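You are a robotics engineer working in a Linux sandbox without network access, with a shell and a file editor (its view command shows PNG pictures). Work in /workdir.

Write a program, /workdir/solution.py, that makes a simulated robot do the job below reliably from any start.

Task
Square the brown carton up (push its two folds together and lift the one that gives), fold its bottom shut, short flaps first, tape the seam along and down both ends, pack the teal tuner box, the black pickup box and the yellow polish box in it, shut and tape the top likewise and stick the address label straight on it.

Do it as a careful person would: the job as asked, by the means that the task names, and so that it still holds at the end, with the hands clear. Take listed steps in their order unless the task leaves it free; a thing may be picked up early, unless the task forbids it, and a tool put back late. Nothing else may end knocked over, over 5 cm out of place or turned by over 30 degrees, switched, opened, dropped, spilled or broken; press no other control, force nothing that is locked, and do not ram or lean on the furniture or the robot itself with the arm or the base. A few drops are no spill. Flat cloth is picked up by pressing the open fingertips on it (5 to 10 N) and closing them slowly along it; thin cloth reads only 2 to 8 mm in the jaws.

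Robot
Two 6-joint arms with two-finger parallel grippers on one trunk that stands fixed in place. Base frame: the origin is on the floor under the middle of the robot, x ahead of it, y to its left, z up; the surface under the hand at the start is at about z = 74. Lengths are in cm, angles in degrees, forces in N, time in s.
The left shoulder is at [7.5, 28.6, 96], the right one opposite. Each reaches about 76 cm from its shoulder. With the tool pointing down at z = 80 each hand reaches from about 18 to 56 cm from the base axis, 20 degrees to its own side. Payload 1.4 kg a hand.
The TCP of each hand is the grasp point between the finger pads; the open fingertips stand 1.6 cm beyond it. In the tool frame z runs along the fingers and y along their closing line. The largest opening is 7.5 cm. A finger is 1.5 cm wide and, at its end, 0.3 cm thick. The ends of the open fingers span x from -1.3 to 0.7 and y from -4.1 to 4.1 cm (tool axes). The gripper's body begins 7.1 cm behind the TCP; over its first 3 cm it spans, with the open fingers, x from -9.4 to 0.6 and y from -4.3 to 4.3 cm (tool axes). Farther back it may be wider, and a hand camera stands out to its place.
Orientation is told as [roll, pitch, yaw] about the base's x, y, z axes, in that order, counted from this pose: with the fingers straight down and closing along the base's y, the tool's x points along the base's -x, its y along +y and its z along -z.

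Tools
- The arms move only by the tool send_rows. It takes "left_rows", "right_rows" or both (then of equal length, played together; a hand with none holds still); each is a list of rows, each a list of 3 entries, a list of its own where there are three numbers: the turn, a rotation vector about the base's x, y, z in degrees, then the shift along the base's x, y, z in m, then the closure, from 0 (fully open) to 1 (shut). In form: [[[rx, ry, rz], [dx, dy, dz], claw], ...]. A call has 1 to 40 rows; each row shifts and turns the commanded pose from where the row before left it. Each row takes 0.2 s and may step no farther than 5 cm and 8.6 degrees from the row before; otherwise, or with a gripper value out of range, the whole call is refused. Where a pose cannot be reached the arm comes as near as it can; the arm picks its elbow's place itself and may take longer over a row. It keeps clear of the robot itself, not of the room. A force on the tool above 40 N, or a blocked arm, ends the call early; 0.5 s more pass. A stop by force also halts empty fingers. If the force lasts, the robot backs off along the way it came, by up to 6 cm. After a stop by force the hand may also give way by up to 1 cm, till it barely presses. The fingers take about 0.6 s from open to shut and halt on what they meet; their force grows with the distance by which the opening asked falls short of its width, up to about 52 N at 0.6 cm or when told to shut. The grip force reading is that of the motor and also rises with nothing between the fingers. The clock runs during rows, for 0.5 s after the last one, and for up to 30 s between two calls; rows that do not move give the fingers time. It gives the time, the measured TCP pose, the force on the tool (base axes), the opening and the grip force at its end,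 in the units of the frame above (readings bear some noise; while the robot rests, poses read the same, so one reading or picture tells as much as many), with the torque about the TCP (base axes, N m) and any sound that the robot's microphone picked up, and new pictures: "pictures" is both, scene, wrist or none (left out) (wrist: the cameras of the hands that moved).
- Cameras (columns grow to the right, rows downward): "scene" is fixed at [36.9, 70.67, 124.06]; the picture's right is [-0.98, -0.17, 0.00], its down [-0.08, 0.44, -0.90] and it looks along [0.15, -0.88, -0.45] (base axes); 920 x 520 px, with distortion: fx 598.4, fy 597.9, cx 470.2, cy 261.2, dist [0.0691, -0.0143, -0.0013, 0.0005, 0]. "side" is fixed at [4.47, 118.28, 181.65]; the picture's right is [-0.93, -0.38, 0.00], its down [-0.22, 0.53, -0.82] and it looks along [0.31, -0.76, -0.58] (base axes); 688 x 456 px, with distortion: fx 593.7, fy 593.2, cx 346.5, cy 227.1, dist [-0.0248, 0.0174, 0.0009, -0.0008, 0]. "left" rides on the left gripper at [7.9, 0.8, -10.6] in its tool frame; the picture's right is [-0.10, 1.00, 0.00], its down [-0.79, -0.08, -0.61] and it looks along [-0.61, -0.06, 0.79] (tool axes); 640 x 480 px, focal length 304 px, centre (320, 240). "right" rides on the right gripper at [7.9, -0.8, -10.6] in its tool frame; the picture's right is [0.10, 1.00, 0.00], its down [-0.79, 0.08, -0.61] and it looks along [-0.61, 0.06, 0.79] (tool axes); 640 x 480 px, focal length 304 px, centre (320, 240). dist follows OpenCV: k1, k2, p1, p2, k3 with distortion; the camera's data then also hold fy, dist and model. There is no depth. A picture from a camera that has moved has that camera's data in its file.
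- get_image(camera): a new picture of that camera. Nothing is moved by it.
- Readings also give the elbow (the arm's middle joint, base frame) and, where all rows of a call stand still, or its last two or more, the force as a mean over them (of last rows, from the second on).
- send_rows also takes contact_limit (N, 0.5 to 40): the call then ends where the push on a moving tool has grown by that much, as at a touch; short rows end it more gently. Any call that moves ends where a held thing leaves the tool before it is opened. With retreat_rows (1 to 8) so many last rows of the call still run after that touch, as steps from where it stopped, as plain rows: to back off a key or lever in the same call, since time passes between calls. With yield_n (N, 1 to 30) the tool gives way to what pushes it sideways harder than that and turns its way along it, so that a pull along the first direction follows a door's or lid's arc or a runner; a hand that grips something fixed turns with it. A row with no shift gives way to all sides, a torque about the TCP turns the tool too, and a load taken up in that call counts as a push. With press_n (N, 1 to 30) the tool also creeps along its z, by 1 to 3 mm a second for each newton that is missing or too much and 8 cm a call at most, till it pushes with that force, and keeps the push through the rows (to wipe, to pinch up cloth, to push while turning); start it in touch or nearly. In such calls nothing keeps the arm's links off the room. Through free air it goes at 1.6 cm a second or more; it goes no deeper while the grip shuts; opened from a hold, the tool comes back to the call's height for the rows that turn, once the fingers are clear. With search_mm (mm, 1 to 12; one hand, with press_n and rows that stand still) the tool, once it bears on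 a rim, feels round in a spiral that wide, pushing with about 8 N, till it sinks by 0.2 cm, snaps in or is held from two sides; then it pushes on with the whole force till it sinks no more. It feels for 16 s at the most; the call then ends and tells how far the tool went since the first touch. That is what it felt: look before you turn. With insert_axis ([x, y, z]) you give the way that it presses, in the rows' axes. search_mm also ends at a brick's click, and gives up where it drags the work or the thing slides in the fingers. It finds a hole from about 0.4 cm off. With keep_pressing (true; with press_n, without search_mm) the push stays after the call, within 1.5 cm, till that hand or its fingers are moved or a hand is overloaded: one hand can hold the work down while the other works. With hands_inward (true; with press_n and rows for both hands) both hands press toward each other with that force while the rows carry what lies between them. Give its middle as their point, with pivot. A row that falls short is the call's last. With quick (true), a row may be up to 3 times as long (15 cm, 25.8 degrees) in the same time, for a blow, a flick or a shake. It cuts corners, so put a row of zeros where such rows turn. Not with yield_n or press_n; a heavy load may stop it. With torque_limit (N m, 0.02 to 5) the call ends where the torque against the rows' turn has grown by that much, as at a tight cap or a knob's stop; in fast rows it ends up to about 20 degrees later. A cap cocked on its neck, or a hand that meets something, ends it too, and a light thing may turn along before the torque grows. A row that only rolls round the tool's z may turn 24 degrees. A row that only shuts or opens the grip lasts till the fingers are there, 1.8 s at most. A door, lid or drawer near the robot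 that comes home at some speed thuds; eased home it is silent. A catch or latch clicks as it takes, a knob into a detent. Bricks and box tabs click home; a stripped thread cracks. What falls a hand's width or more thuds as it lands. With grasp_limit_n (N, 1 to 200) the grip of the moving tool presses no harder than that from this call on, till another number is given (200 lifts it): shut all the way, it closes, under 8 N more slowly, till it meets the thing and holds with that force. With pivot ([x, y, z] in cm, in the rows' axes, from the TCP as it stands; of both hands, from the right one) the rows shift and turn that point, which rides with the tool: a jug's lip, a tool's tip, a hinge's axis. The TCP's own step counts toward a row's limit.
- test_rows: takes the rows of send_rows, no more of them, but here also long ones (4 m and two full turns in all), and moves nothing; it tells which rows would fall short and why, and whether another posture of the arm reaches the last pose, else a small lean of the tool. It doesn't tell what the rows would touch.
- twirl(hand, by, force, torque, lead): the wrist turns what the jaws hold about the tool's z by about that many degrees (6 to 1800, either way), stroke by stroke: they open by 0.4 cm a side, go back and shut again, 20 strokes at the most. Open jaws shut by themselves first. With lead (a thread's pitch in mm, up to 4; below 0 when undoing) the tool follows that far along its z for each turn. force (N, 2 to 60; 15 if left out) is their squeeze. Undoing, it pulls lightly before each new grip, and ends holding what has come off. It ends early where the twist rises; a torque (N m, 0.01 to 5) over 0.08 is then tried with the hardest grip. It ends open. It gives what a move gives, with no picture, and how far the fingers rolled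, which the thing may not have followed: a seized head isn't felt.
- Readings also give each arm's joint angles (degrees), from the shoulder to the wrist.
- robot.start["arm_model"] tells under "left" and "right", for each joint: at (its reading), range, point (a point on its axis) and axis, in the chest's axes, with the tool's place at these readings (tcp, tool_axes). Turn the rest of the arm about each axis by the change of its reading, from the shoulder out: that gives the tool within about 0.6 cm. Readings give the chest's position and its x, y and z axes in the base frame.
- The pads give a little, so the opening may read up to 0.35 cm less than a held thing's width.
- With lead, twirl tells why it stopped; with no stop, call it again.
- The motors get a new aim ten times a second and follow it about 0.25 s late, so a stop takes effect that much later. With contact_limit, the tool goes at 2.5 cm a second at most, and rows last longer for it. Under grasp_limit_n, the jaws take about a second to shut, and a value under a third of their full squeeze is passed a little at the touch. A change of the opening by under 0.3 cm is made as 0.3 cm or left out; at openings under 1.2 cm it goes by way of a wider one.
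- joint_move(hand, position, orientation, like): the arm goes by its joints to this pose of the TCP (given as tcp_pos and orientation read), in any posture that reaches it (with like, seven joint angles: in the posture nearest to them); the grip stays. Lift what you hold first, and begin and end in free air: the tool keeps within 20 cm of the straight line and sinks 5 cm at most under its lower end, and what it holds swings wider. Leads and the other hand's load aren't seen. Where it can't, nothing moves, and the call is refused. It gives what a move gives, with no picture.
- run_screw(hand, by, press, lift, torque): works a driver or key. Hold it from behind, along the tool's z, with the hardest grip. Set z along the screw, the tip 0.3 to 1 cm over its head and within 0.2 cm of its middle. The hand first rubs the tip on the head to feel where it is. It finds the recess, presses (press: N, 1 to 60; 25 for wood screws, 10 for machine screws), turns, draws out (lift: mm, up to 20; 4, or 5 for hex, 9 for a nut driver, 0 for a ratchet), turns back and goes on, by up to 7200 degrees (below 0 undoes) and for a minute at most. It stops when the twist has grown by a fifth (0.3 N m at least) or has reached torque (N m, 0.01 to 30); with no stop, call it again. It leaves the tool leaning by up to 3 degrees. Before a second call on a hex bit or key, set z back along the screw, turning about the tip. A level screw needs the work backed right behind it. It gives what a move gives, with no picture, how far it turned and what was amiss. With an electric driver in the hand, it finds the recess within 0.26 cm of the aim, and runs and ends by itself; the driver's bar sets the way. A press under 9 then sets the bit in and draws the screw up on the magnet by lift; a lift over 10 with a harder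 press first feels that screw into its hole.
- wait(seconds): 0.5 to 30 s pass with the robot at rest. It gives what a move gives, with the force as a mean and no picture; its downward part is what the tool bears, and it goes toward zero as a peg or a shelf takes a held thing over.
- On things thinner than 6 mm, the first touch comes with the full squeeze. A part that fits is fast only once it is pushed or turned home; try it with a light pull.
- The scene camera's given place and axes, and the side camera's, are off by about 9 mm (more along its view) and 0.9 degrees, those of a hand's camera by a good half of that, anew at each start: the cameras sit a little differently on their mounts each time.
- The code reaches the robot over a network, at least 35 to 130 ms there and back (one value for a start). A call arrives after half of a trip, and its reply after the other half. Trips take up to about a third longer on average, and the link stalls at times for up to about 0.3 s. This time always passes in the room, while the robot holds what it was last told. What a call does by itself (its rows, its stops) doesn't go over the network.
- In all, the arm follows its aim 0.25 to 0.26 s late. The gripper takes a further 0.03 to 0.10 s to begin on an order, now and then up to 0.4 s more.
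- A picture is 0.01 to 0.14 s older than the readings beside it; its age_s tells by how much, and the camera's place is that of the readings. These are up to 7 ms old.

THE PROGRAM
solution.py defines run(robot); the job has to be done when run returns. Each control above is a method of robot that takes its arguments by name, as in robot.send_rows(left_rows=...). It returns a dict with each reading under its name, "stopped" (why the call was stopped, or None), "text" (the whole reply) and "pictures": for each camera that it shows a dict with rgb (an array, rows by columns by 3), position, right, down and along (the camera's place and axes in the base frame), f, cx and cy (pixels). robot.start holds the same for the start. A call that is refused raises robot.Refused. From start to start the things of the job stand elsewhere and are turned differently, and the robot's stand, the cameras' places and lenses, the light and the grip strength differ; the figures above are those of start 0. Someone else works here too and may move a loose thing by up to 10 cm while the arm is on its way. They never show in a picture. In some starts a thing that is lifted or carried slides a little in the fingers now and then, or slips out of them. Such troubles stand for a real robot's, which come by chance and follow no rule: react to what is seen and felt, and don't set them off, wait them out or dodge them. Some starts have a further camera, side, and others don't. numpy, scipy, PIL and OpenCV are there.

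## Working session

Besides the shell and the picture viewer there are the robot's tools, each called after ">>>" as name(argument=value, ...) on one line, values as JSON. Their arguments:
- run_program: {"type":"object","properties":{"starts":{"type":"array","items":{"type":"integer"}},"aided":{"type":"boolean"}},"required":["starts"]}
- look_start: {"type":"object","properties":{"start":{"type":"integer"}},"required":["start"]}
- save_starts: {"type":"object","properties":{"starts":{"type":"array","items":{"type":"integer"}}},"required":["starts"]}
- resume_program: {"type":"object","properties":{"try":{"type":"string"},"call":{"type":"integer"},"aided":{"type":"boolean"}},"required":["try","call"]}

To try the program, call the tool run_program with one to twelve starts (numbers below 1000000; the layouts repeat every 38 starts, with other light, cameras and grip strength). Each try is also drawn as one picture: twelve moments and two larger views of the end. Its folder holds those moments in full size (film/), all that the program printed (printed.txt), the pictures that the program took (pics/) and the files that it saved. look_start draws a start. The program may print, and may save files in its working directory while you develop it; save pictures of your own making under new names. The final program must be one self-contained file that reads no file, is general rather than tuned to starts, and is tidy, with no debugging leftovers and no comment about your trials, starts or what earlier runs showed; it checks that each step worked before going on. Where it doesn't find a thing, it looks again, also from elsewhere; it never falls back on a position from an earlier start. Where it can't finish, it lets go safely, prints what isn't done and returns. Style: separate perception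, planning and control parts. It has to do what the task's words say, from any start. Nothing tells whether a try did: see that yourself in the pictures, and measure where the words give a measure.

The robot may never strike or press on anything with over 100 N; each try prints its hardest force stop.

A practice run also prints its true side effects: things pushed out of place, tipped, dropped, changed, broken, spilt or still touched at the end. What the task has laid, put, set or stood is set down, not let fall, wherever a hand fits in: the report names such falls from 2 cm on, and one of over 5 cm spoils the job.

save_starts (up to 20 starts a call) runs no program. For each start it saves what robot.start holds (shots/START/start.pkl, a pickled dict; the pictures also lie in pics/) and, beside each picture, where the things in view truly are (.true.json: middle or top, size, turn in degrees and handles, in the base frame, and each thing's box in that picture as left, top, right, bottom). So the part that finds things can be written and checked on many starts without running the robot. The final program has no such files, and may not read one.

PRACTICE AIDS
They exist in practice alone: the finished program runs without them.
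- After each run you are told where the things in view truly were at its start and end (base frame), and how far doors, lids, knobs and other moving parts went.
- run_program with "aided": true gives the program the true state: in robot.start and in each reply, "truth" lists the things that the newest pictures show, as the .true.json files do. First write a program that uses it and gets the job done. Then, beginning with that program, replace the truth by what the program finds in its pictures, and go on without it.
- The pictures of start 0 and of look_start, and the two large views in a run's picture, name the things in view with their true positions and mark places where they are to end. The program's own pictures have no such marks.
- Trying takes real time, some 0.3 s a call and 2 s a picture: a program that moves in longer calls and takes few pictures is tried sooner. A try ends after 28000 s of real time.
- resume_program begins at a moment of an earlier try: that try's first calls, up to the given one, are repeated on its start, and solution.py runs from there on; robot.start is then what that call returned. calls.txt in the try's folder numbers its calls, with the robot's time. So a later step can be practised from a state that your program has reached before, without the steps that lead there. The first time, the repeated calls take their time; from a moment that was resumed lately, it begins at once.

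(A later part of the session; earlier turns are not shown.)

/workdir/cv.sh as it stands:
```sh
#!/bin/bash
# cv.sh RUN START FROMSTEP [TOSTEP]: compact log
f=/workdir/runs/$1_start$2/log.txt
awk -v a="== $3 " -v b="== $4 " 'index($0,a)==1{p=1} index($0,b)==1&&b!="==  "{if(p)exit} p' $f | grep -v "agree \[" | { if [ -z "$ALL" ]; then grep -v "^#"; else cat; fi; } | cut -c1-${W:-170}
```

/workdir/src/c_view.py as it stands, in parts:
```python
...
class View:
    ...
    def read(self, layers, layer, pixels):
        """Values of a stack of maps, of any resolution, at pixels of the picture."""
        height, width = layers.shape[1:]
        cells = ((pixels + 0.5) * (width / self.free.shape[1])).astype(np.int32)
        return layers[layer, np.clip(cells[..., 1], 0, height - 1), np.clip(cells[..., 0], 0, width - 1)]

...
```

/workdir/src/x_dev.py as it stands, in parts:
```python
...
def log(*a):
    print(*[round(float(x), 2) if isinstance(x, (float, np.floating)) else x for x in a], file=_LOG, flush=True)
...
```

```bash
cd /workdir; ALL=1 W=170 ./cv.sh 098 85 turn_over | head -24; echo ------; ALL=1 W=170 ./cv.sh 098 94 tape | grep -n "" | sed -n '26,48p'; cat src/h1_carton.py | sed -n '95,219p'
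```

```text
== turn_over from call 225 cpu 43 MB 263
   bench [43.5 -1. ] 38 cpu 4.0
   clamp [ 0. -8.  6.] [ 3. -8.  6.] -> [43.5 -1. ] 38 cpu 0.38
#226 t448 l [54.6  7.4 84.2] F6 g0.0 w 88.7 
#227 t455 r [30.7 -6.8 83.3] F2 g0.0 w 88.7 
#228 t456 l [53.2  6.5 84. ] F5 g0.0 r [32.2 -5.8 83.4] F3 g0.0 w 88.7 
#229 t456 l [53.2  6.6 84.1] F3 g0.0 r [32.1 -5.8 83.4] F2 g0.0 w 88.7 
#230 t457 r [32.1 -6.  83.2] F2 g0.0 w 88.7 
#231 t459 l [52.2  6.  84.2] F10 g0.0 r [32.9 -5.7 83.6] F7 g0.0 w 88.7 
#232 t461 l [53.9  2.9 88.6] F4 g0.0 r [34.6 -8.6 87.5] F8 g0.0 w 88.7 
#233 t463 l [54.4  2.1 90.9] F3 g0.0 r [35.  -9.5 89.5] F8 g0.0 w 88.7 
#234 t467 l [47.6 11.2 89.1] F4 g0.0 r [29.4 -1.8 88.1] F6 g0.0 w 88.7 
#235 t469 l [52.1  5.5 86.8] F4 g0.0 r [33.3 -7.  85.7] F8 g0.0 w 88.7 
#236 t471 l [53.7  3.7 85.3] F7 g0.0 r [34.7 -8.4 84.1] F13 g0.0 w 88.7 
#237 t473 l [56.2  5.8 84.3] F6 g0.0 r [ 32.7 -10.7  83.3] F3 g0.0 w 88.7 
#238 t477 l [36.9  6.7 98.5] F4 g0.0 w 88.7 
#240 t480 r [32.5 -9.1 96.4] F3 g0.0 w 88.7 
   SEEN [44.3 -3.6 87.2] 34.7 shear 0 [90 90 69 90] agree 0.05 views 2 cpu 0.56
   TRUE [47.2 -5.9 82.3] 34.8 up 90 wall 88.7 B [90, 90, 90, 90] T [1, 0, 1, 0]
#242 t484 l [ 29.9   3.1 103. ] F2 g0.0 w 88.7 
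#244 t490 r [ 29.4  -5.4 102.8] F4 g0.0 w 88.7 
   SEEN [44.3 -2.3 87.2] 35.0 shear 0 [93 93 93 57] agree 0.04 views 4 cpu 1.96
   TRUE [47.2 -5.9 82.3] 34.8 up 90 wall 88.7 B [90, 90, 90, 90] T [1, 0, 1, 0]
!  MISHAP the carton is not as it should be ['turn_over:3024', 'turn_over:2507', 'inspect:2248']
------
26:   note tape gun [34.3 24.6] 53 err [ 0.2 -0. ] -0.1
27:#148 t292 l [31.9 18.4 74.8] F1 g5.97 w 89.0 
28:#149 t293 l [31.9 18.5 74.7] F1 g2.17 w 89.0 
29:#151 t295 l [31.8 18.5 81.8] F6 g2.17 w 89.0 
30:   slip [0. 0. 0.] 0.0 roller [0. 0. 0.]
31:#153 t302 l [ 27.7 -12.  107.5] F6 g2.17 w 88.9 
32:   slip [ 0.5  0.  -0. ] 0.3 roller [ 0.5  0.  -0.1]
33:#155 t304 l [ 27.5 -12.6 108.5] F2 g2.17 w 88.9 
34:#156 t305 l [ 29.2 -11.3 109. ] F6 g2.17 w 88.9 
35:#157 t306 l [ 29.3 -11.2 108.9] F5 g2.17 w 88.9 
36:#158 t306 l [ 29.4 -11.1 109.1] F5 g2.17 w 88.9 
37:#159 t308 l [ 30.8 -10.1 109.1] F8 g2.17 r [44.6 -0.6 92.5] F14 g3.48 w 88.9  heard: rip
38:   stroke miss [1.8 0.3 0.1] R [-0.2 -0.2 -0.1] felt [ 6.5 -2.5 -2. ]
39:#160 t310 l [ 30.7 -10.1 112.8] F9 g2.17 r [44.6 -0.6 92.5] F15 g3.48 w 88.9  heard: rip
40:   stroke miss [ 1.8  0.4 -0. ] R [-0.2 -0.2 -0.1] felt [ 6.7 -3.6 -2.8]
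41:#161 t314 l [ 32.6  -9.1 116.5] F5 g2.17 r [45.1 -0.3 92.6] F12 g3.48 w 88.9 
42:   stroke miss [-0.1 -0.2  0.2] R [ 0.2 -0.2 -0. ] felt [ 0.2 -1.2 -1.6]
43:#162 t314 l [ 32.5  -9.1 116.4] F5 g2.17 w 88.9 
44:#163 t316 l [ 31.9  -9.2 111.4] F7 g2.17 r [45.1 -0.3 92.6] F11 g3.48 w 88.9  heard: rip
45:!  MISHAP the roller has left its track ['tape:3013', 'tape:2728', 'g:3129', 'stroke:2711']
46:   TRUE [43.2 -1.3 87.1] 37.0 up 180 wall 88.9 B [90, 90, 90, 90] T [1, 0, 1, 1]
47:#165 t318 l [ 29.5  -7.7 111.5] F4 g2.17 w 88.9 
48:#166 t320 l [ 26.1  -2.8 117.1] F7 g2.17 w 88.9 
        arms, eyes = self.arms, self.eyes
        for attempt in range(7):
            found = eyes.places[CARTON]
            stages, flat, after = plan_squaring(self.room, found, tip, attempt < 4)
            misplaced = found.gap(flat)[0] > 0.5
            if misplaced:
                stages = plan_drag(self.room, found, flat)
            for hand in SIDE:
                arms.travel(hand, stages[hand]["above"][0])
            if not eyes.stays(CARTON, *SIDE):
                continue
            if not misplaced:
                return stages, after
            for stage, pace in DRAG_PACES:
                self.go(stages, stage, pace)
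            eyes.note(CARTON, flat)
            eyes.locate(CARTON, [arms.look(hand) for hand in SIDE])
        raise Trouble("it does not stay in its place")

    def give_up(self, stages):
        """Lowers a fold that has not given, or lets go of one that has slipped, and lifts both hands off."""
        arms, held = self.arms, stages["right"]["squeeze"][-1]
        if self.spread() > FOLD_GIVEN[1]:
            arms.move({"right": [held.changed(push=held.push / 2), stages["right"]["squeeze"][0]]}, 0.8)
        for hand in SIDE:
            arms.relax(hand)
        arms.move({hand: arms.aim[hand].away(Z * 6) for hand in SIDE}, 1.2)


class Carrying(Skill):
    """Moves the opened carton, by a flap or pressed between both hands."""

    def clamp(self, aims):
        """Takes both hands through their aims at the end walls, as long as they hold the carton between them."""
        arms = self.arms

        def go(part, pace):
            arms.move({hand: aims[hand][part] for hand in SIDE}, pace)

        for hand in SIDE:
            arms.travel(hand, aims[hand][0])
        go(1, 1.2)
        arms.settle(*SIDE)
        go(slice(2, 4), 0.4)
        for k in range(4, len(aims["left"]) - 2, 2):
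            if abs(self.spread() - 2 * END_FACE) < 1.8:
                go(slice(k, min(k + 2, len(aims["left"]) - 2)), 1.0)
        arms.move({hand: [aim.away(-unit(aim.push) * out) for out in (0, 2.5)] for hand, aim in arms.aim.items()}, 0.7)

    def stand_up(self, goal):
        """Sets the lying tube on its top end, as near to a level frame as can be."""
        arms, eyes = self.arms, self.eyes
        hand, stages, carton = plan_standing_up(self.room, eyes.carton, goal)
        arms.rest(OTHER[hand])
        arms.travel(hand, stages["near"][0])
        arms.move({hand: stages["about"]}, 1.2)
        arms.settle(hand)
        arms.move({hand: stages["hook"][0]}, 0.5, rest=2, grasp_limit_n=FULL_GRIP)
        arms.move({hand: stages["hook"][1:]}, 1.0)
        arms.grip(hand, 0.0)
        self.set_down(hand, stages, carton)

    def set_down(self, hand, stages, carton):
        """Carries the carton by the flap that a hand holds, lets it down and looks at it."""
        arms = self.arms
        arms.move({hand: stages["carry"]}, 1.2)
        arms.settle(hand)
        arms.move({hand: stages["down"]}, 0.7)
        arms.grip(hand, stages["off"][0].gap)
        arms.move({hand: stages["off"]}, 1.5)
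        self.eyes.expect(carton)
        self.eyes.standing(SHORT_BENT if self.eyes.flaps[0].min() > BENT else UPRIGHT)

    def shift(self, goal):
        """Brings the standing carton to a level frame, hanging from one of its upper flaps."""
        arms, eyes = self.arms, self.eyes
        for _ in range(4):
            cartons = free_places(self.room, eyes.carton.ground, goal, eyes.carton.below)
            shift, spin = eyes.carton.pose.gap(cartons[0].pose)
            if shift < 1.0 and spin < 3:
                return
            hand, stages, carton = plan_shift(self.room, eyes.carton, cartons[:-1])
            arms.rest(OTHER[hand])
            arms.travel(hand, stages["near"][0])
            arms.move({hand: stages["about"]}, 1.2)
            arms.settle(hand)
            arms.grip(hand, 0.0, grasp_limit_n=FULL_GRIP)
            self.set_down(hand, stages, carton)

    def swivel(self, spin, *states):
        """Turns the standing carton on the spot."""
        arms, eyes = self.arms, self.eyes
        aims, carton = plan_swivel(self.room, eyes.carton, spin, flap_height(eyes.flaps[1].min()))
        for hand in SIDE:
            arms.travel(hand, aims[hand][0])
        arms.settle(*SIDE)
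        arms.move({hand: aims[hand][1:] for hand in SIDE}, 0.6)
        eyes.expect(carton)
        eyes.standing(*states)

    def take(self, plan, goal, *states):
        """Carries the carton between both hands by a plan; one that stands where they have no room to take it is turned first."""
        for _ in range(3):
            try:
                aims, carton = plan(self.room, self.eyes.carton, goal)
            except Trouble:
                spin = wrap(goal.yaw + 4 - self.eyes.carton.pose.yaw, 180)
                self.swivel(np.clip(abs(spin), 7, 25) * (-1 if spin < -4 else 1), *states)
            else:
                self.clamp(aims)
                return self.eyes.expect(carton)
        raise Trouble("the hands have no room to take the carton")

    def lift_to(self, goal, *states):
        """Brings the carton back to a level frame if it has been pushed off it, as far as there is room for that."""
        shift, spin = self.eyes.carton.ground.gap(goal)
        if (shift > 2.5 or spin > 5) and len(free_places(self.room, self.eyes.carton.ground, goal, self.eyes.carton.below)) > 1:
            self.take(plan_lift, goal, *states)
            self.eyes.standing(*states)

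    def turn_over(self, goal):
        """Turns the carton from its open top on to its shut bottom, at a level frame."""
        carton = self.take(plan_turning_over, goal, SHUT)
        if self.eyes.inspect(TURNING_FORMS, carton.ground).below != SHUT_HEIGHT:
            raise Trouble("it has not turned over")
```

```bash
cd /workdir; cat src/f2_clamp.py; ALL=1 W=170 ./cv.sh 098 148 turn_over | head -18; ls runs/098_start85/film | head -20; ls runs/098_start85/
```

```text
# ---------------------------------------------------------------- planning: carrying the carton between both hands

CARTON_FORCE = 11.0
BITE = 2.8
REARING = 28
END_FACE = WALL_HALF[0] + CARD / 2
GRIPPING_CORNERS = (vec(0.27, 0.75, 0.6), vec(0.3, 0.55, 0.78), vec(0.05, 0.8, 0.6), vec(0.45, 0.65, 0.61), vec(0.3, 0.85, 0.43))


def clamp_options(hand, stations):
    """Ways for a shut hand to press on an end wall. Its tip grips with a corner of a finger's back, and slips when set on squarely."""
    inward = -SIDE[hand] * X
    for (rank, facing), back, side in itertools.product(enumerate(GRIPPING_CORNERS), (1, -1), range(0, 360, 10)):
        axes = turn(X, side) @ tool_axes(inward, Z) @ tool_axes(unit(facing * (1, back, 1)), X).T
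        yield rank / 10, [Aim.at(line(-inward * (END_FACE + out)), line.R @ axes, vec(0.7, 0.25 * back, 1.6), line.R @ inward * force, 0.0)
                          for line, out, force in stations]


def plan_clamp(room, ways):
    """Of some ways (lines between the hands, and the carton at their end) the first that both hands can take: their aims, and that carton."""
    for lines, carton in ways:
        stations = ([(lines[0], out, 0) for out in (2.2, 0.6, -0.1)] + [(line, 0, CARTON_FORCE) for line in lines]
                    + [(lines[-1], out, 0) for out in (0, 2.2)])
        touched = [[Block(line, (2 * END_FACE, 30, 30))] for line, _, _ in stations]
        with contextlib.suppress(Trouble):
            return {hand: room.choose(hand, clamp_options(hand, stations), ignore=[CARTON], touched=touched, least=0.5, enough=2.0)
                    for hand in SIDE}, carton
    raise Trouble("the hands have no room to take the carton")


def level(pose, across, height):
    """A level line along a pose's x, at a distance across it and a height over the table."""
    return Pose((*pose(0, across, 0)[:2], TABLE_Z + height), turn(Z, pose.yaw))


def outline(block):
    return Shape().solid(block, None, 3.0).rims


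def free_places(room, start, goal, below, shear=0.0):
    """The standing carton at those frames from a goal back to a start where it has room."""
    cartons = [standing(start.toward(goal, share), below, shear) for share in (1, 0.75, 0.5, 0.25, 0)]
    return [carton for carton in cartons[:-1] if room.space(outline(carton.hull()), [CARTON, "surroundings"]) > 1.0
            and room.space(outline(carton.hull()), [CARTON]) > -0.3] + cartons[-1:]


def rearing(tube, angle):
    """The lying tube, tipped up about the edge of its far end."""
    edge = tube.wall(1, -1)(0, -OPEN_HEIGHT, CARD / 2)
    return Carton(tube.pose.turned(tube.pose.R[:, 0], -angle, edge), tube.shear)


def righting(start, end):
    """The tube on its way from one pose to another, its lowest corner a little over the table."""
    for share in (0.2, 0.4, 0.6, 0.8, 1.0):
        carton = Carton(start.pose.toward(end.pose, share), start.shear)
        yield Carton(carton.pose.shifted(Z * (TABLE_Z + 2.2 - carton.hull().corners()[:, 2].min())), start.shear)


def rearing_options(tube, end):
    """Ways to hook the lower finger under the lying tube's uppermost flap, close the jaws on the flap as it rises into
    line with them, and set the tube on its end."""
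    carried = list(righting(rearing(tube, REARING), end))
    for slope in (25, 35, 45, 55):
        hooked = [(rearing(tube, REARING * share), slope * (1 - share)) for share in (0, 0.15, 0.4, 0.7, 1)]
        for camera, tilt, along in itertools.product((1, -1), (0, -15, 15, -30), (0, -3, 3, -5.5, 5.5)):
            def aim(carton, askew=0, gap=0.0, slack=0.0):
                flap = carton.flap(1, 1, 0)
                axes = flap.R @ turn(X, askew) @ turn(Z, tilt * camera) @ tool_axes(-Y, X * camera)
                lower = -np.sign(axes[:, 1] @ flap.R[:, 2])
                return Aim.at(flap(along, FLAP, -CARD / 2), axes, vec(0, lower * (max(gap, CARD) / 2 - slack), 1.6 - BITE), gap=gap)

            about, down = aim(tube, slope, FULL_GAP, 3.2 - slope / 30), aim(end)
            yield slope / 50 + abs(tilt) / 40 + abs(along) / 8, {
                "near": [about.away(-about.pose.R[:, 2] * 4)], "about": [about],
                "hook": [aim(carton, askew, BITE * math.tan(math.radians(askew)) + 0.6) for carton, askew in hooked],
                "carry": [aim(carton) for carton in carried], "down": [down], "off": [down.changed(gap=4.0).away(-down.pose.R[:, 2] * 5)]}


def plan_standing_up(room, tube, goal):
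    """A hand, its aims that set the lying tube on its top end as near to a level frame as they can, and the carton there."""
    ends = itertools.product((0, 180, 25, 155, 50, 130, 75, 105), (0, -3, -6), (0, -4, 4))
    best, plan = -math.inf, None
    for cost, spin, back, aside in sorted((abs(wrap(spin, 180)) / 60 - back / 8 + abs(aside) / 8, spin, back, aside) for spin, back, aside in ends):
        end = standing(goal.shifted((back, aside, 0)) @ Pose(R=turn(Z, spin - 180)), OPEN_HEIGHT, tube.shear)
        if best > 1.2 - cost or abs(wrap(end.pose.yaw - tube.pose.yaw)) > 110:
            continue
        space = room.space(np.vstack([outline(carton.hull()) for carton in (*righting(rearing(tube, REARING), end), end)]), [CARTON])
        for hand in SIDE:
            ease, stages = room.rank(hand, rearing_options(tube, end), REST[OTHER[hand]].posture(OTHER[hand]), ignore=[CARTON], enough=1.6)
            if min(ease, space + 0.5) - cost > best:
                best, plan = min(ease, space + 0.5) - cost, (hand, stages, end.faced())
    if plan is None:
        raise Trouble("the hands have no room to stand it up")
    return plan


def plan_lift(room, carton, goal):
    """The carton, taken near its top, is lifted a little and carried as far toward a level frame as can be."""
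    height = carton.below + SHUT_HEIGHT - 2.8
    return plan_clamp(room, [([level(carton.pose.toward(there.pose, share), 0, height + lift) for share, lift in ((0, 0), (0, 1.2), (1, 1.2), (1, 0))], there)
                             for there in free_places(room, carton.ground, goal, carton.below)[:-1]])


def swivel_options(carton, side, spin):
    """Ways for a shut hand to push on one long wall near its end, and to follow it as the carton turns on the spot."""
    for lean, swing, twist in itertools.product((30, 45, 60), (0, -25, 25, -50, 50), range(0, 360, 45)):
        def aim(share, out, force=0.0):
            wall = Carton(carton.pose @ Pose(R=turn(Z, spin * share)), 0, carton.below).wall(1, side)
            axes = wall.R @ turn(Y, swing) @ turn(X, lean) @ tool_axes(-Y, X) @ turn(Z, twist)
            return Aim.at(wall(8.5 * np.sign(spin), 0.5, CARD / 2 + 0.5 + out), axes, FINGERTIP, -wall.R[:, 2] * force, 0.0)

        yield abs(lean - 45) / 50 + abs(swing) / 60, [aim(0, 2.2), aim(0, 0.3)] + [aim(share, 0, 2) for share in (0, 0.35, 0.7, 1)] + [aim(1, 2.5)]


def plan_swivel(room, carton, spin, above):
    """Both hands' aims that turn the standing carton on the spot, and the carton afterwards."""
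    cartons = [Carton(carton.pose @ Pose(R=turn(Z, spin * share)), 0, carton.below) for share in (0, 0, 0, 0.35, 0.7, 1, 1)]
    return {hand: room.choose(hand, swivel_options(carton, SIDE[hand], spin), ignore=[CARTON], touched=[[at.hull(above)] for at in cartons],
                              least=0.3, enough=1.5) for hand in SIDE}, cartons[-1]


ROLLING = ((2, 9.1, 0), (0.5, 11.5, 25), (-1.5, 13.2, 50), (-2.5, 14, 80), (-2.5, 15.5, 120))
LANDING = ((10, 15.5, 145), (7.5, 13.7, 145), (3.6, 12.8, 158), (0.4, 11.2, 170), (-2, 9.3, 180))


def plan_turning_over(room, carton, goal):
    """The carton, taken low and to one side, rolls over as it is lifted, and is let down about the edge of its bottom."""
    ways = []
    for short, side in itertools.product((0, 3, 6, 9), (1, -1)):
        end = standing(goal @ Pose(-Y * side * short), SHUT_HEIGHT)
        lines = [level(at.pose, side * across, height) for at, stations in ((carton, ROLLING), (end, LANDING)) for across, height, _ in stations]
        hull = carton.hull(SHUT_HEIGHT).on(lines[0].inv())
        swept = np.vstack([outline(hull.on(line @ Pose(R=turn(X, side * roll)))) for line, (_, _, roll) in zip(lines, ROLLING + LANDING)])
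        ways.append((min(room.space(swept, [CARTON]), 1.5), lines, end))
    return plan_clamp(room, [way[1:] for way in sorted(ways, key=lambda way: -way[0]) if way[0] > -0.5])


def lifting_options(cartons):
    """Ways to pinch the edge of a long flap and take the carton through a list of poses, hanging from it."""
    for side, camera, tilt, along in itertools.product((1, -1), (1, -1), (0, -15, 15, -30, 30, -45, 45), (0, -3, 3)):
        grasp = Pose((along, FLAP - 1.8, 0), turn(Z, tilt) @ tool_axes(-Y, X * camera))
        held = [Aim(carton.flap(1, side, 0) @ grasp, gap=0.0) for carton in cartons]
        about, down = held[0].changed(gap=4.0), held[-1]
        yield abs(tilt) / 60 + abs(along) / 10, {
            "near": [about.away(-about.pose.R[:, 2] * 5)], "about": [about], "carry": [aim.away(Z * 2) for aim in held],
            "down": [down], "off": [down.changed(gap=4.0).away(-down.pose.R[:, 2] * 5)]}


def plan_shift(room, carton, places):
    """A hand, and its aims that take the carton by a flap to the first of some places that they can; and the carton there."""
    for there in places:
        cartons = [Carton(carton.pose.toward(there.pose, share), carton.shear, carton.below) for share in np.linspace(0, 1, 4)]
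        plans = [(*room.rank(hand, lifting_options(cartons), REST[OTHER[hand]].posture(OTHER[hand]), ignore=[CARTON], enough=2.0), hand)
                 for hand in SIDE]
        _, aims, hand = max(plans, key=lambda plan: plan[0])
        if aims:
            return hand, aims, cartons[-1]
    raise Trouble("the hands have no room to move the carton")
== turn_over from call 227 cpu 45 MB 289
   bench [40.3  0.5] 42 cpu 5.78
   clamp [ 0. -8.  6.] [0. 8. 6.] -> [38.3  2.7] 42 cpu 0.6
#228 t430 l [51.2  8.3 84. ] F2 g0.0 w 89.5 
#229 t434 r [29.8 -9.  82.6] F3 g0.0 w 89.5 
#230 t436 l [49.9  7.2 83.9] F2 g0.0 r [31.2 -8.  82.7] F3 g0.0 w 89.5 
#231 t436 l [50.1  7.1 84.1] F2 g0.0 r [31.2 -7.9 82.8] F3 g0.0 w 89.5 
#232 t437 l [50.1  7.2 84.1] F2 g0.0 w 89.5 
#233 t440 l [49.2  6.6 84.2] F7 g0.0 r [31.9 -7.8 82.9] F9 g0.0 w 89.5 
#234 t441 l [46.9  9.3 88.3] F7 g0.0 r [29.7 -5.1 86.8] F9 g0.0 w 89.5 
#235 t443 l [46.4 10.  90.8] F11 g0.0 r [29.2 -4.4 89.1] F9 g0.0 w 89.5 
#236 t447 l [51.7  4.2 88.9] F10 g0.0 r [ 35.3 -11.1  87.7] F9 g0.0 w 89.5 
#237 t449 l [46.8  9.5 86.4] F11 g0.0 r [30.8 -6.3 84.8] F6 g0.0 w 89.5 
#238 t451 l [45.8 11.2 84.9] F13 g0.0 r [29.5 -4.2 83.3] F13 g0.0 w 89.5 
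#239 t453 l [47.7 13.4 84.3] F5 g0.0 r [27.1 -5.9 82.9] F2 g0.0 w 89.5 
#240 t457 l [31.5 10.7 98.1] F3 g0.0 w 89.5 
#242 t460 r [32.2 -9.8 96. ] F2 g0.0 w 89.5 
   SEEN [39.   2.4 79.3] 43.7 shear 0 [0 0 0 0] agree 0.19 views 2 cpu 0.58
00_0s.png
01_25s.png
02_61s.png
03_100s.png
04_128s.png
05_165s.png
06_211s.png
07_258s.png
08_304s.png
09_372s.png
10_515s.png
11_546s.png
calls.txt
film
film.png
fold.pkl
log.txt
look_round.pkl
pics
printed.txt
replies.pkl
shots.pkl
solution.py
square_up.pkl
stand_up.pkl
tape.pkl
turn_over.pkl
world.pkl
```

View /workdir/runs/098_start85/film.png

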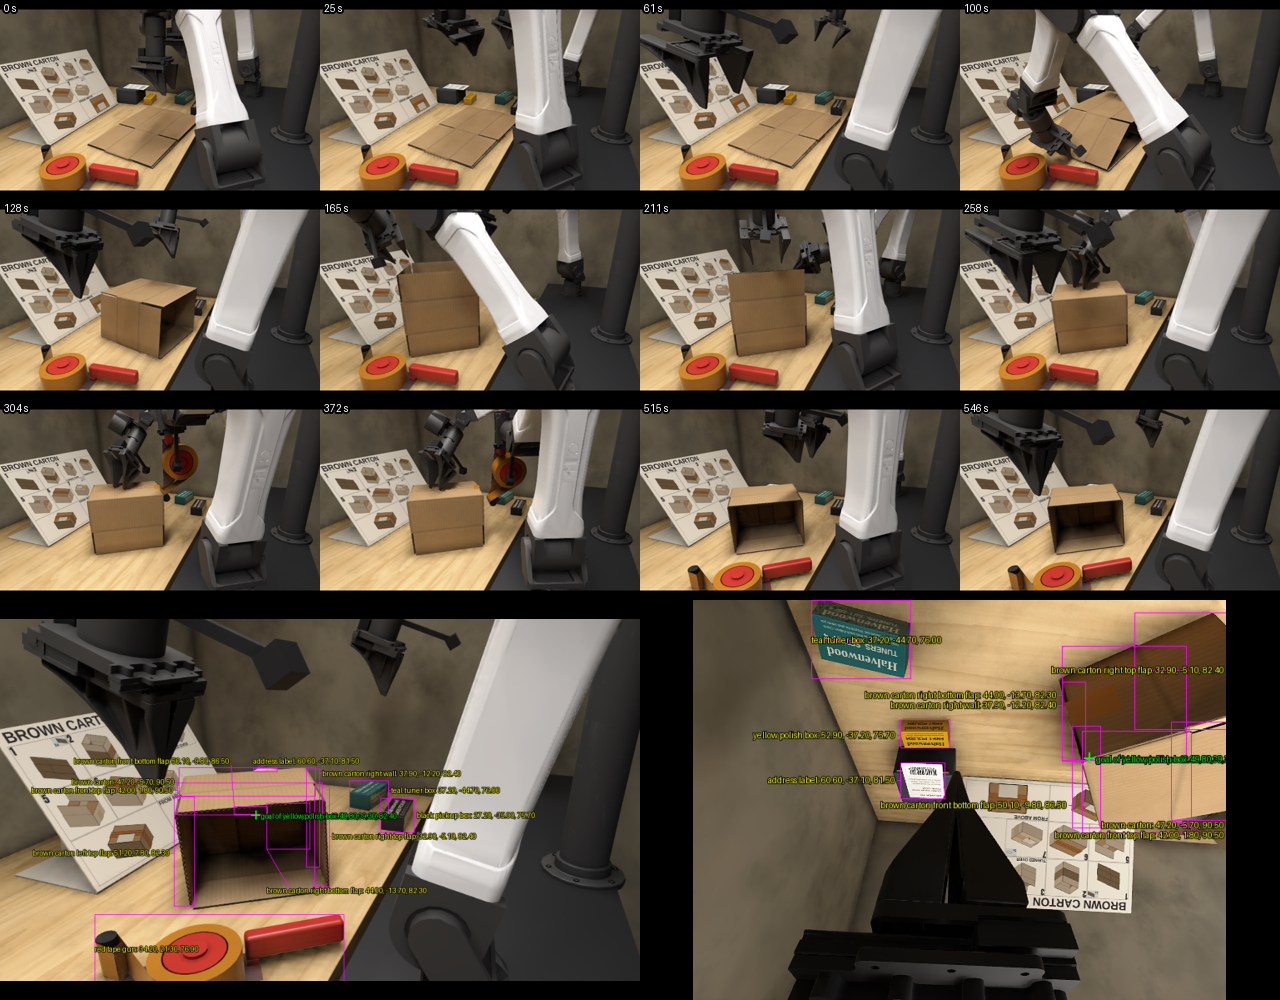

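```bash
cd /workdir; cat > /tmp/q.py <<'E'
exec(open('/workdir/dev.py').read())
import re
rows=[]
for f in sorted(glob.glob('/workdir/runs/09[0-9]_start*/log.txt')):
    t=open(f).read()
    if '== turn_over' not in t: continue
    s=t.split('== turn_over')[1].split('\n== ')[0]
    cl=re.findall(r'clamp (.*?) ->',s); tr=re.findall(r'TRUE (.*?) wall',s)
    L=[l for l in s.split('\n') if l.startswith('#') and ' l [' in l and ' r [' in l]
    sp=[]
    for l in L[:12]:
        a,b=[np.array(x.split(),float) for x in re.findall(r'[lr] \[(.*?)\]',l)[:2]]; sp.append(round(float(np.linalg.norm(a-b)),1))
    print(f.split('/')[3], cl[:1], tr[:1], sp[-7:], s.count('MISHAP'))
E
python3 /tmp/q.py | cut -c1-190
```

```text
090_start43 ['[3. 8. 6.] [ 3. -8.  6.]'] ['[43.6 -0.6 79.2] 38.0 up 0'] [22.8, 22.9, 22.9, 22.9, 22.9, 22.8, 28.6] 0
090_start47 ['[3. 8. 6.] [ 3. -8.  6.]'] ['[43.6 -0.8 79.2] 40.0 up 0'] [23.0, 23.0, 23.0, 22.8, 23.0, 22.9, 28.6] 0
090_start50 ['[ 3. -8.  6.] [ 3. -8.  6.]'] ['[43.7 -0.7 79.2] 37.0 up 0'] [22.8, 22.7, 22.7, 22.8, 22.7, 22.9, 28.8] 0
090_start59 ['[ 0. -8.  6.] [ 0. -8.  6.]'] ['[37.9  6.3 79.2] 38.0 up 0'] [22.2, 22.2, 22.3, 22.3, 22.3, 22.3, 28.1] 0
090_start66 ['[ 3. -9.  4.] [ 3. -8.  6.]'] ['[39.6  6.9 79.2] 40.0 up 0'] [22.6, 22.6, 22.6, 22.7, 22.7, 22.7, 28.5] 0
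090_start72 ['[ 0. -8.  6.] [0. 8. 6.]'] ['[39.7  0.8 79.2] 39.0 up 0'] [22.3, 22.5, 22.5, 22.2, 22.5, 22.5, 28.2] 0
090_start75 ['[3. 8. 6.] [ 3. -8.  6.]'] ['[42.9 -0.5 79.2] 40.0 up 0'] [22.8, 22.9, 22.8, 22.9, 22.9, 22.8, 28.6] 0
091_start39 ['[3. 8. 6.] [ 3. -8.  6.]'] ['[43.9 -0.9 79.2] 37.0 up 0'] [22.9, 22.8, 22.9, 22.8, 22.8, 22.8, 28.4] 0
091_start41 ['[3. 8. 6.] [ 3. -8.  6.]'] ['[43.6 -0.8 79.2] 37.0 up 0'] [22.8, 22.9, 22.8, 22.9, 22.8, 22.7, 28.6] 0
091_start42 ['[3. 8. 6.] [ 3. -8.  6.]'] ['[43.5 -0.7 79.2] 39.0 up 0'] [22.8, 22.8, 22.8, 22.9, 22.8, 22.9, 28.7] 0
091_start44 ['[3. 8. 6.] [ 3. -8.  6.]'] ['[43.4 -0.5 79.2] 37.0 up 0'] [22.9, 22.8, 23.0, 23.0, 22.8, 22.9, 28.5] 0
091_start45 ['[3. 8. 6.] [ 3. -8.  6.]'] ['[43.7 -1.6 79.2] 40.0 up 0'] [22.8, 22.9, 22.9, 22.7, 22.8, 22.7, 28.7] 0
091_start48 ['[3. 8. 6.] [ 3. -8.  6.]'] ['[43.3 -1.  79.2] 40.0 up 0'] [23.0, 22.9, 23.0, 23.0, 22.9, 22.9, 28.7] 0
091_start49 ['[3. 8. 6.] [ 3. -8.  6.]'] ['[43.8 -0.5 79.2] 37.0 up 0'] [22.9, 22.8, 22.9, 22.8, 22.7, 22.7, 28.6] 0
091_start51 ['[3. 8. 6.] [ 3. -8.  6.]'] ['[43.3 -0.8 79.2] 39.0 up 0'] [22.8, 22.9, 23.0, 22.9, 22.9, 22.8, 28.9] 0
091_start53 ['[3. 8. 6.] [ 3. -8.  6.]'] ['[43.6 -0.9 79.2] 39.0 up 0'] [22.8, 22.8, 22.8, 22.9, 22.8, 22.8, 29.0] 0
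094_start41 ['[ 3. -8.  6.] [ 3. -8.  6.]'] ['[41.7 -0.9 87.1] 43.0 up 180'] [22.7, 22.6, 22.7, 22.6, 22.6, 22.6, 28.6] 0
095_start54 ['[3. 8. 6.] [ 3. -8.  6.]'] ['[43.4 -1.1 79.2] 40.0 up 0'] [22.7, 22.7, 22.8, 22.8, 22.7, 22.6, 28.7] 0
095_start55 ['[3. 8. 6.] [ 3. -8.  6.]'] ['[43.9  2.8 79.2] 40.0 up 0'] [22.9, 22.9, 22.8, 22.8, 22.9, 22.7, 28.5] 0
095_start60 ['[3. 8. 6.] [ 3. -8.  6.]'] ['[43.5 -0.7 79.2] 39.0 up 0'] [23.0, 22.9, 23.0, 22.9, 22.9, 22.8, 28.7] 0
095_start61 ['[3. 8. 6.] [ 3. -8.  6.]'] ['[43.8 -0.9 79.2] 38.0 up 0'] [22.9, 23.0, 23.0, 23.0, 22.9, 22.8, 28.7] 0
095_start62 ['[3. 8. 6.] [ 3. -8.  6.]'] ['[41.   3.1 79.2] 42.0 up 0'] [23.1, 23.1, 23.1, 23.1, 23.1, 23.1, 28.5] 0
095_start63 ['[ 3. -8.  6.] [ 3. -8.  6.]'] ['[43.8 -1.2 79.2] 38.0 up 0'] [22.7, 22.7, 22.8, 22.5, 22.8, 22.8, 28.9] 0
095_start64 ['[3. 8. 6.] [ 3. -8.  6.]'] ['[43.5 -0.9 79.2] 40.0 up 0'] [22.9, 22.8, 22.9, 22.9, 22.7, 22.8, 28.5] 0
095_start65 ['[3. 8. 6.] [ 3. -8.  6.]'] ['[43.6 -0.3 79.2] 38.0 up 0'] [23.0, 23.0, 22.9, 22.9, 22.9, 22.8, 28.6] 0
096_start57 ['[3. 8. 6.] [ 3. -8.  6.]'] ['[43.6 -0.8 79.2] 36.0 up 0'] [22.9, 22.8, 22.9, 23.0, 22.9, 22.8, 28.4] 0
096_start58 ['[3. 8. 6.] [ 3. -8.  6.]'] ['[43.3 -0.6 79.2] 39.0 up 0'] [22.9, 23.0, 22.9, 23.0, 22.9, 22.8, 28.8] 0
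096_start59 ['[ 0. -8.  6.] [ 0. -8.  6.]'] ['[37.8  6.2 79.2] 37.0 up 0'] [22.3, 22.3, 22.4, 22.4, 22.4, 22.4, 28.1] 0
096_start68 ['[3. 8. 6.] [ 3. -8.  6.]'] ['[43.7 -0.5 79.2] 39.0 up 0'] [22.9, 22.8, 22.9, 23.0, 22.8, 22.7, 28.4] 0
096_start69 ['[3. 8. 6.] [ 3. -8.  6.]'] ['[43.5 -0.6 79.2] 38.0 up 0'] [22.9, 22.8, 22.9, 22.9, 22.8, 22.8, 28.6] 0
096_start70 ['[ 3. -8.  6.] [3. 8. 6.]'] ['[42.9  1.  79.2] 39.0 up 0'] [22.8, 22.8, 22.9, 22.7, 22.8, 22.8, 28.6] 0
096_start71 ['[ 3. -8.  6.] [0. 8. 6.]'] ['[43.1  2.5 79.2] 38.0 up 0'] [22.5, 22.6, 22.7, 22.5, 22.6, 22.5, 28.4] 0
096_start72 ['[ 3. -9.  4.] [0. 8. 6.]'] ['[39.6  1.2 79.2] 38.0 up 0'] [22.4, 22.5, 22.5, 22.4, 22.6, 22.5, 28.4] 0
096_start73 ['[3. 8. 6.] [ 3. -8.  6.]'] ['[43.5 -1.1 79.2] 39.0 up 0'] [22.9, 22.8, 22.7, 22.8, 22.8, 22.6, 28.8] 0
096_start74 ['[3. 8. 6.] [ 3. -8.  6.]'] ['[43.4 -0.4 79.2] 37.0 up 0'] [22.9, 22.8, 22.8, 22.7, 22.9, 22.9, 28.3] 0
097_start105 ['[3. 8. 6.] [ 3. -8.  6.]'] ['[43.4 -1.1 79.2] 38.0 up 0'] [23.0, 22.8, 22.9, 22.9, 23.0, 22.9, 28.7] 0
097_start111 ['[3. 8. 6.] [ 3. -8.  6.]'] ['[43.5 -0.9 79.2] 40.0 up 0'] [22.9, 22.7, 22.9, 22.8, 23.0, 22.7, 28.6] 0
097_start112 ['[3. 8. 6.] [ 3. -8.  6.]'] ['[43.6 -0.5 79.2] 38.0 up 0'] [22.9, 22.8, 22.8, 22.9, 22.9, 22.8, 28.6] 0
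097_start76 ['[3. 8. 6.] [ 3. -8.  6.]'] ['[43.6 -0.8 79.2] 38.0 up 0'] [23.0, 22.9, 22.9, 22.8, 22.8, 22.7, 28.8] 0
097_start78 ['[3. 8. 6.] [ 3. -8.  6.]'] ['[43.5 -0.7 79.2] 38.0 up 0'] [23.0, 23.0, 23.2, 22.9, 22.8, 22.8, 28.4] 0
097_start88 ['[5. 7. 6.] [3. 8. 6.]'] ['[44.2 -1.4 79.2] 36.0 up 0'] [23.1, 23.0, 23.1, 22.8, 22.9, 22.9, 28.5] 0
097_start93 ['[3. 8. 6.] [ 3. -8.  6.]'] ['[44.3  2.1 79.2] 41.0 up 0'] [23.0, 23.0, 22.9, 22.9, 23.0, 22.8, 28.7] 0
098_start113 ['[ 3. -8.  6.] [ 3. -8.  6.]'] ['[43.2 -0.5 79.2] 37.0 up 0'] [22.8, 22.7, 22.7, 22.8, 22.7, 22.7, 28.7] 0
098_start131 ['[ 3. -8.  6.] [ 3. -8.  6.]'] ['[43.9  2.5 79.2] 38.0 up 0'] [22.7, 22.6, 22.8, 22.7, 22.7, 22.6, 28.3] 0
098_start135 ['[ 0. -8.  6.] [0. 8. 6.]'] ['[37.4  4.1 79.2] 41.0 up 0'] [22.3, 22.4, 22.4, 22.3, 22.3, 22.4, 28.2] 0
098_start142 ['[ 3. -9.  4.] [0. 8. 6.]'] ['[40.6  0.  79.2] 43.0 up 0'] [22.4, 22.5, 22.6, 22.5, 22.5, 22.5, 28.3] 0
098_start148 ['[ 0. -8.  6.] [0. 8. 6.]'] ['[39.2  2.2 79.2] 43.0 up 0'] [22.5, 22.5, 22.5, 22.5, 22.5, 22.5, 28.3] 0
098_start77 ['[ 0. -8.  6.] [ 3. -8.  6.]'] ['[43.9 -1.1 79.2] 39.0 up 0'] [22.6, 22.5, 22.6, 22.6, 22.6, 22.6, 28.7] 0
098_start79 ['[ 0. -8.  6.] [ 3. -8.  6.]'] ['[43.7 -0.5 79.2] 35.0 up 0'] [22.4, 22.6, 22.6, 22.5, 22.5, 22.5, 28.4] 0
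098_start84 ['[ 3. -8.  6.] [3. 8. 6.]'] ['[41.6 -0.1 79.2] 41.0 up 0'] [22.7, 22.7, 22.9, 22.6, 22.7, 22.7, 28.6] 0
098_start85 ['[ 0. -8.  6.] [ 3. -8.  6.]'] ['[47.2 -5.9 82.3] 34.8 up 90'] [22.6, 22.5, 22.6, 22.4, 22.6, 22.6, 28.7] 3
```

```bash
cd /workdir; sed -n '1,6p;160,166p' runs/098_start85/calls.txt | cut -c1-400; ls runs/098_start85/pics | sed -n '1,12p'; cat runs/098_start85/pics/$(ls runs/098_start85/pics | grep json | sed -n 30p) | head -c 700; echo; cat src/d_things.py; cat b.sh build.sh
```

```text
1 2.8 s send_rows
2 4.2 s send_rows
3 6.2 s send_rows
4 6.3 s get_image
5 8.3 s send_rows
6 8.3 s get_image
160 303.9 s get_image
161 305.5 s send_rows
162 307.3 s send_rows
163 308.5 s send_rows
164 310.3 s send_rows
165 313.5 s send_rows
166 319.4 s send_rows
000_left.json
000_left.png
000_right.json
000_right.png
000_scene.json
000_scene.png
000_side.json
000_side.png
005_left.json
005_left.png
007_left.json
007_left.png
{"position": [26.86, -28.45, 92.19], "right": [-0.0542, 0.9611, 0.2708], "down": [0.5999, -0.1854, 0.7783], "along": [0.7983, 0.2046, -0.5666], "f": 303.5, "cx": 320.0, "cy": 240.0, "age_s": 0.128}


# ---------------------------------------------------------------- the things' shapes

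CARTON, GUN, LABEL = "brown carton", "tape gun", "address label"
CARD = 0.34
FLAP = 8.1
WALL_HALF = vec(11.17, 8.17)
HINGE_HEIGHT = (4.7, 5.1)
SHUT_HEIGHT = HINGE_HEIGHT[1] + CARD / 2
OPEN_HEIGHT = HINGE_HEIGHT[1] + FLAP
UPRIGHT, SHORT_BENT, FAR_BENT, HALF_SHUT, SHUT = FLAP_STATES = (0, 0), (48, 0), (85, (0, 40)), (85, (48, 39)), (90, 90)
ONE_SHUT, SHORT_SHUT = ((37, 92), 0), (90, 0)
LEFT_FOLD, CREASE, RIGHT_FOLD = -11.0, 11.0, 27.0
FLAT_CARTON = Block(Pose(((LEFT_FOLD + RIGHT_FOLD) / 2, 0, 0.6)), (RIGHT_FOLD - LEFT_FOLD, 2 * OPEN_HEIGHT, 1.2))


class Carton:
    """The opened carton. Its frame lies in the middle of the walls, x along the seam and z toward the upper end.
    With shear, the long wall on the side of y is ahead of the other."""

    def __init__(self, pose, shear=0.0, below=OPEN_HEIGHT):
        self.pose, self.shear, self.below = pose, shear, below

    @property
    def ground(self):
        return self.pose @ Pose(-Z * self.below)

    @property
    def stands(self):
        return self.pose.R[2, 2] > 0.7

    def faced(self):
        """The same standing carton, its frame turned so that x leads away from the robot and to the left."""
        return Carton(self.pose @ Pose(R=turn(Z, 180 * (abs(wrap(self.pose.yaw - 75)) > 90))), self.shear, self.below)

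    def wall(self, axis, side):
        """Frame in the middle of a wall, y upward and z out of it. Axis 0 has the short walls."""
        skew = turn(Z, -self.shear)
        middle, out = (X * side * WALL_HALF[0], skew @ X * side) if axis == 0 else (skew @ Y * side * WALL_HALF[1], Y * side)
        return self.pose @ Pose(middle, np.column_stack([np.cross(Z, out), Z, out]))

    def flap(self, axis, side, angle):
        """Frame on an upper flap's hinge, y along the flap and z out of its outer face."""
        return self.wall(axis, side) @ Pose(Y * HINGE_HEIGHT[axis], turn(X, -angle))

    def flap_block(self, axis, side, angle):
        return Block(self.flap(axis, side, angle) @ Pose((0, FLAP / 2, 0)), (2 * WALL_HALF[1 - axis] - 2 * CARD, FLAP, CARD))

    def wall_block(self, axis, side):
        """A wall, with its lower flap while that is open."""
        low = min(self.below, HINGE_HEIGHT[axis] + FLAP)
        return Block(self.wall(axis, side) @ Pose(Y * (HINGE_HEIGHT[axis] - low) / 2), (2 * WALL_HALF[1 - axis], HINGE_HEIGHT[axis] + low, CARD))

    def blocks(self, short=0.0, long=0.0):
        """Walls and upper flaps, these folded in by the given angles (one for both, or one for each side)."""
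        return [block for axis, angles in enumerate((short, long)) for side, angle in zip((1, -1), np.broadcast_to(angles, 2))
                for block in (self.wall_block(axis, side), self.flap_block(axis, side, angle))]

    def hull(self, above=OPEN_HEIGHT):
        size = 2 * WALL_HALF + CARD + (2 * WALL_HALF[1] * abs(math.sin(math.radians(self.shear))), 0)
        return Block(self.pose @ Pose((0, 0, (above - self.below) / 2)), (*size, above + self.below))


def flap_height(angle):
    """How high over the carton's middle a long flap reaches."""
    return SHUT_HEIGHT + FLAP * max(0, math.cos(math.radians(angle)))


def standing(frame, below, shear=0.0):
    """The carton as it stands on a level frame."""
    return Carton(frame @ Pose(Z * below), shear, below)


def lying(frame, shear=0.0):
    """The carton as it lies on its front wall, its middle over a level frame. Its bottom is the upper end."""
    return Carton(frame @ Pose(Z * (WALL_HALF[1] * math.cos(math.radians(shear)) + CARD / 2), turn(X, 90)), shear)


def standing_forms(below, flaps):
    """The forms in which to look for the standing carton; with both ends open it may be sheared."""
    loose = below == OPEN_HEIGHT and np.hstack(flaps).min() < 20
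    return [(functools.partial(standing, below=below), shear, flaps) for shear in ((3, 16) if loose else (0,))]


LYING_FORMS = [(lying, shear, UPRIGHT) for shear in (4, 18, 32, 46, 59, 71, 82)]
TURNING_FORMS = standing_forms(SHUT_HEIGHT, UPRIGHT) + standing_forms(OPEN_HEIGHT, SHUT)

ROLL = vec(3.7, 0.9, 0.0)
ROLLER = vec(14.15, -5.05, 0.0)
ROLLER_RADIUS = 1.2
GUN_WIDTH = 5.8
GUN_WEIGHT = 3.0
GUN_MIDDLE = vec(0.5, -1.0, 0.0)
HANDLE_Y = -1.7
GUN_BALLS = np.array([(*(ROLL + turn(Z, a) @ X * 3.3 + Z * z), 2.1) for a in range(0, 360, 45) for z in (-1, 1)]
                     + [(x, HANDLE_Y, 0, 1.7) for x in (-14, -11.5, -9, -6.5, -4)]
                     + [(x, y, z, 1.3) for x, y in ((14.15, -5.05), (12.7, -2.8), (10.5, -4)) for z in (-1.6, 1.6)])
GUN_BLOCKS = [Drum(Pose(ROLL - Z * 0.2), (10.8, 10.8, 5.4)), Block(Pose((11.8, -3.6, -0.2)), (7.2, 5.4, 5.4)),
              Block(Pose((2, -2.5, -2.4)), (12, 5, 1)), Block(Pose((-8.7, HANDLE_Y, 0)), (13, 2.1, 3.0))]

BOXES = {"teal tuner box": vec(11.0, 5.5, 4.0), "black pickup box": vec(11.5, 5.0, 3.5), "yellow polish box": vec(8.5, 4.0, 3.5)}
LABEL_SIZE = vec(11.4, 7.6, 0.02)
LABEL_HEIGHT = 7.5
FEEDER = Block(Pose((2.8, 0, -3.8)), (10.8, 11.6, 7.4))
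UNDER_LABEL = Block(Pose(-Z * LABEL_HEIGHT / 2), LABEL_SIZE + Z * LABEL_HEIGHT)
LEAFLET = Block(Pose(R=turn(Y, 30)) @ Pose((0.2, 0, 15.4)), (0.4, 42, 30))
#!/bin/bash
cd /workdir; ./build.sh src/a_kin.py src/b_body.py src/c_calib.py src/c_view.py src/d_things.py src/e_fit.py src/e_things.py src/f_plan.py src/f2_*.py src/g_ctl.py src/g_eyes.py src/h[0-9]_*.py src/x_dev.py "$@"
#!/bin/bash
# build.sh files... -> solution.py
cd /workdir; cat "$@" > solution.py; python3 -m py_compile solution.py
```

```bash
cd /workdir; W=170 ./cv.sh 098 85 tape turn_over | grep -v "note\|stroke" | head -30;  ALL=1 W=170 ./cv.sh 098 148 tape | grep -v note| sed -n '/heard: rip/,+16p' | head -18
```

```text
== tape from call 127 cpu 34 MB 262
   hold ease 1.42 lean 48
   SEEN [42.8 -2.6 87.2] 35.2 shear 0 [90 90 93 90] agree 0.22 views 1 cpu 0.29
   TRUE [43.  -2.3 87.1] 35.0 up 180 wall 88.7 B [90, 90, 90, 90] T [1, 0, 2, 1]
   after hold_down [ 0.1 -0.1 -0.2] [ 0.3 -0.1 -0.2]
   TRUE [43.  -2.3 87.1] 35.0 up 180 wall 88.7 B [90, 90, 90, 90] T [1, 0, 2, 1]
   swing [36. 24.] 39 cpu 0.05
   slip [ 0.  0. -0.] 0.1 roller [0. 0. 0.]
   slip [-0.2  0.   0. ] 1.2 roller [-0.2  0.  -0.4]
   TRUE [43.9 -1.8 87.1] 34.0 up 180 wall 88.7 B [90, 90, 90, 90] T [1, 0, 2, 1]
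   SEEN [43.7 -1.6 87.2] 34.6 shear 0 [54 90 90 90] agree 0.17 views 2 cpu 0.5
   TRUE [43.9 -1.8 87.1] 34.0 up 180 wall 88.7 B [90, 90, 90, 90] T [1, 0, 1, 2]
   hold ease 1.65 lean 48
   SEEN [43.8 -1.8 87.2] 35.5 shear 0 [90 90 93 90] agree 0.23 views 1 cpu 0.26
   TRUE [43.9 -1.6 87.1] 35.0 up 180 wall 88.7 B [90, 90, 90, 90] T [1, 0, 2, 0]
   after hold_down [ 0.2 -0.1 -0.1] [ 0.2  0.  -0.3]
   TRUE [43.9 -1.6 87.1] 35.0 up 180 wall 88.7 B [90, 90, 90, 90] T [1, 0, 2, 0]
   slip [0. 0. 0.] 0.0 roller [0. 0. 0.]
   slip [-0.1  0.   0. ] 4.6 roller [-0.1  0.  -1.7]
   SEEN [43.9 -1.4 87.2] 34.1 shear 0 [93 90 60 90] agree 0.15 views 2 cpu 0.77
   TRUE [44.  -1.4 87.1] 35.0 up 180 wall 88.7 B [90, 90, 90, 90] T [1, 0, 2, 0]
   TAPE [0.06, 0.11, 0.27, 0.9, 0.9, 0.91, 0.92, 0.93, 0.94, 0.97, 0.96, 1.0, 0.0, 0.0, 0.0] views 2
#200 t354 l [ 27.2  -6.8 108.7] F10 g2.18 r [42.6  4.8 92.5] F18 g4.06 w 89.6  heard: rip
   stroke miss [ 0.8  0.2 -0.1] R [-0.2  0.4 -0.2] felt [ 8.5 -8.2 -6.1]
#201 t356 l [ 27.2  -6.8 112.3] F9 g2.18 r [42.6  4.8 92.5] F18 g4.06 w 89.6  heard: rip
   stroke miss [ 0.9  0.4 -0.3] R [-0.2  0.4 -0.2] felt [ 8.  -6.  -3.9]
#202 t360 l [ 29.5  -5.4 116.1] F5 g2.18 r [43.2  5.  92.6] F13 g4.06 w 89.6 
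   stroke miss [ 0.  -0.2  0.2] R [ 0.2  0.2 -0.2] felt [-0.5  2.   0.6]
#203 t361 l [ 29.4  -5.5 116.1] F5 g2.18 w 89.6 
#204 t362 l [ 29.3  -5.5 114.3] F5 g2.18 r [43.2  5.  92.6] F13 g4.06 w 89.6  heard: rip
   stroke miss [-0.3  0.  -0.1] R [ 0.2  0.2 -0.2] felt [  0.9  -5.2 -12.1]
#205 t364 l [ 32.2  -4.3 114.3] F3 g2.18 r [43.2  5.  92.6] F13 g4.06 w 89.6  heard: rip
   stroke miss [-0.8 -0.1 -0.1] R [ 0.2  0.2 -0.2] felt [  0.8  -1.5 -10.6]
#206 t370 r [40.4 -4.2 92.2] F19 g0.0 w 89.5 
#207 t376 l [ 45.8   3.6 113.2] F4 g2.18 r [40.4 -4.1 92.2] F16 g0.0 w 89.5  heard: rip, rip, rip, rip
#208 t381 l [ 58.8  13.1 109.9] F6 g2.18 r [40.4 -4.2 92.2] F15 g0.0 w 89.5  heard: rip, rip, rip
   stroke miss [ 0.1 -0.1 -0.4] R [-0.4 -0.3 -0.1] felt [ 1.7  2.9 -4.9]
#209 t385 l [ 63.2  16.2 106.9] F3 g2.18 r [40.4 -4.2 92.1] F14 g0.0 w 89.5 
   stroke miss [ 0.8 -0.7 -0.2] R [-0.4 -0.3 -0.2] felt [-0.   1.8  0.7]
#212 t388 l [ 61.8  15.5 106.4] F8 g2.18 r [40.3 -4.  92.2] F13 g0.0 w 89.5  heard: rip
```

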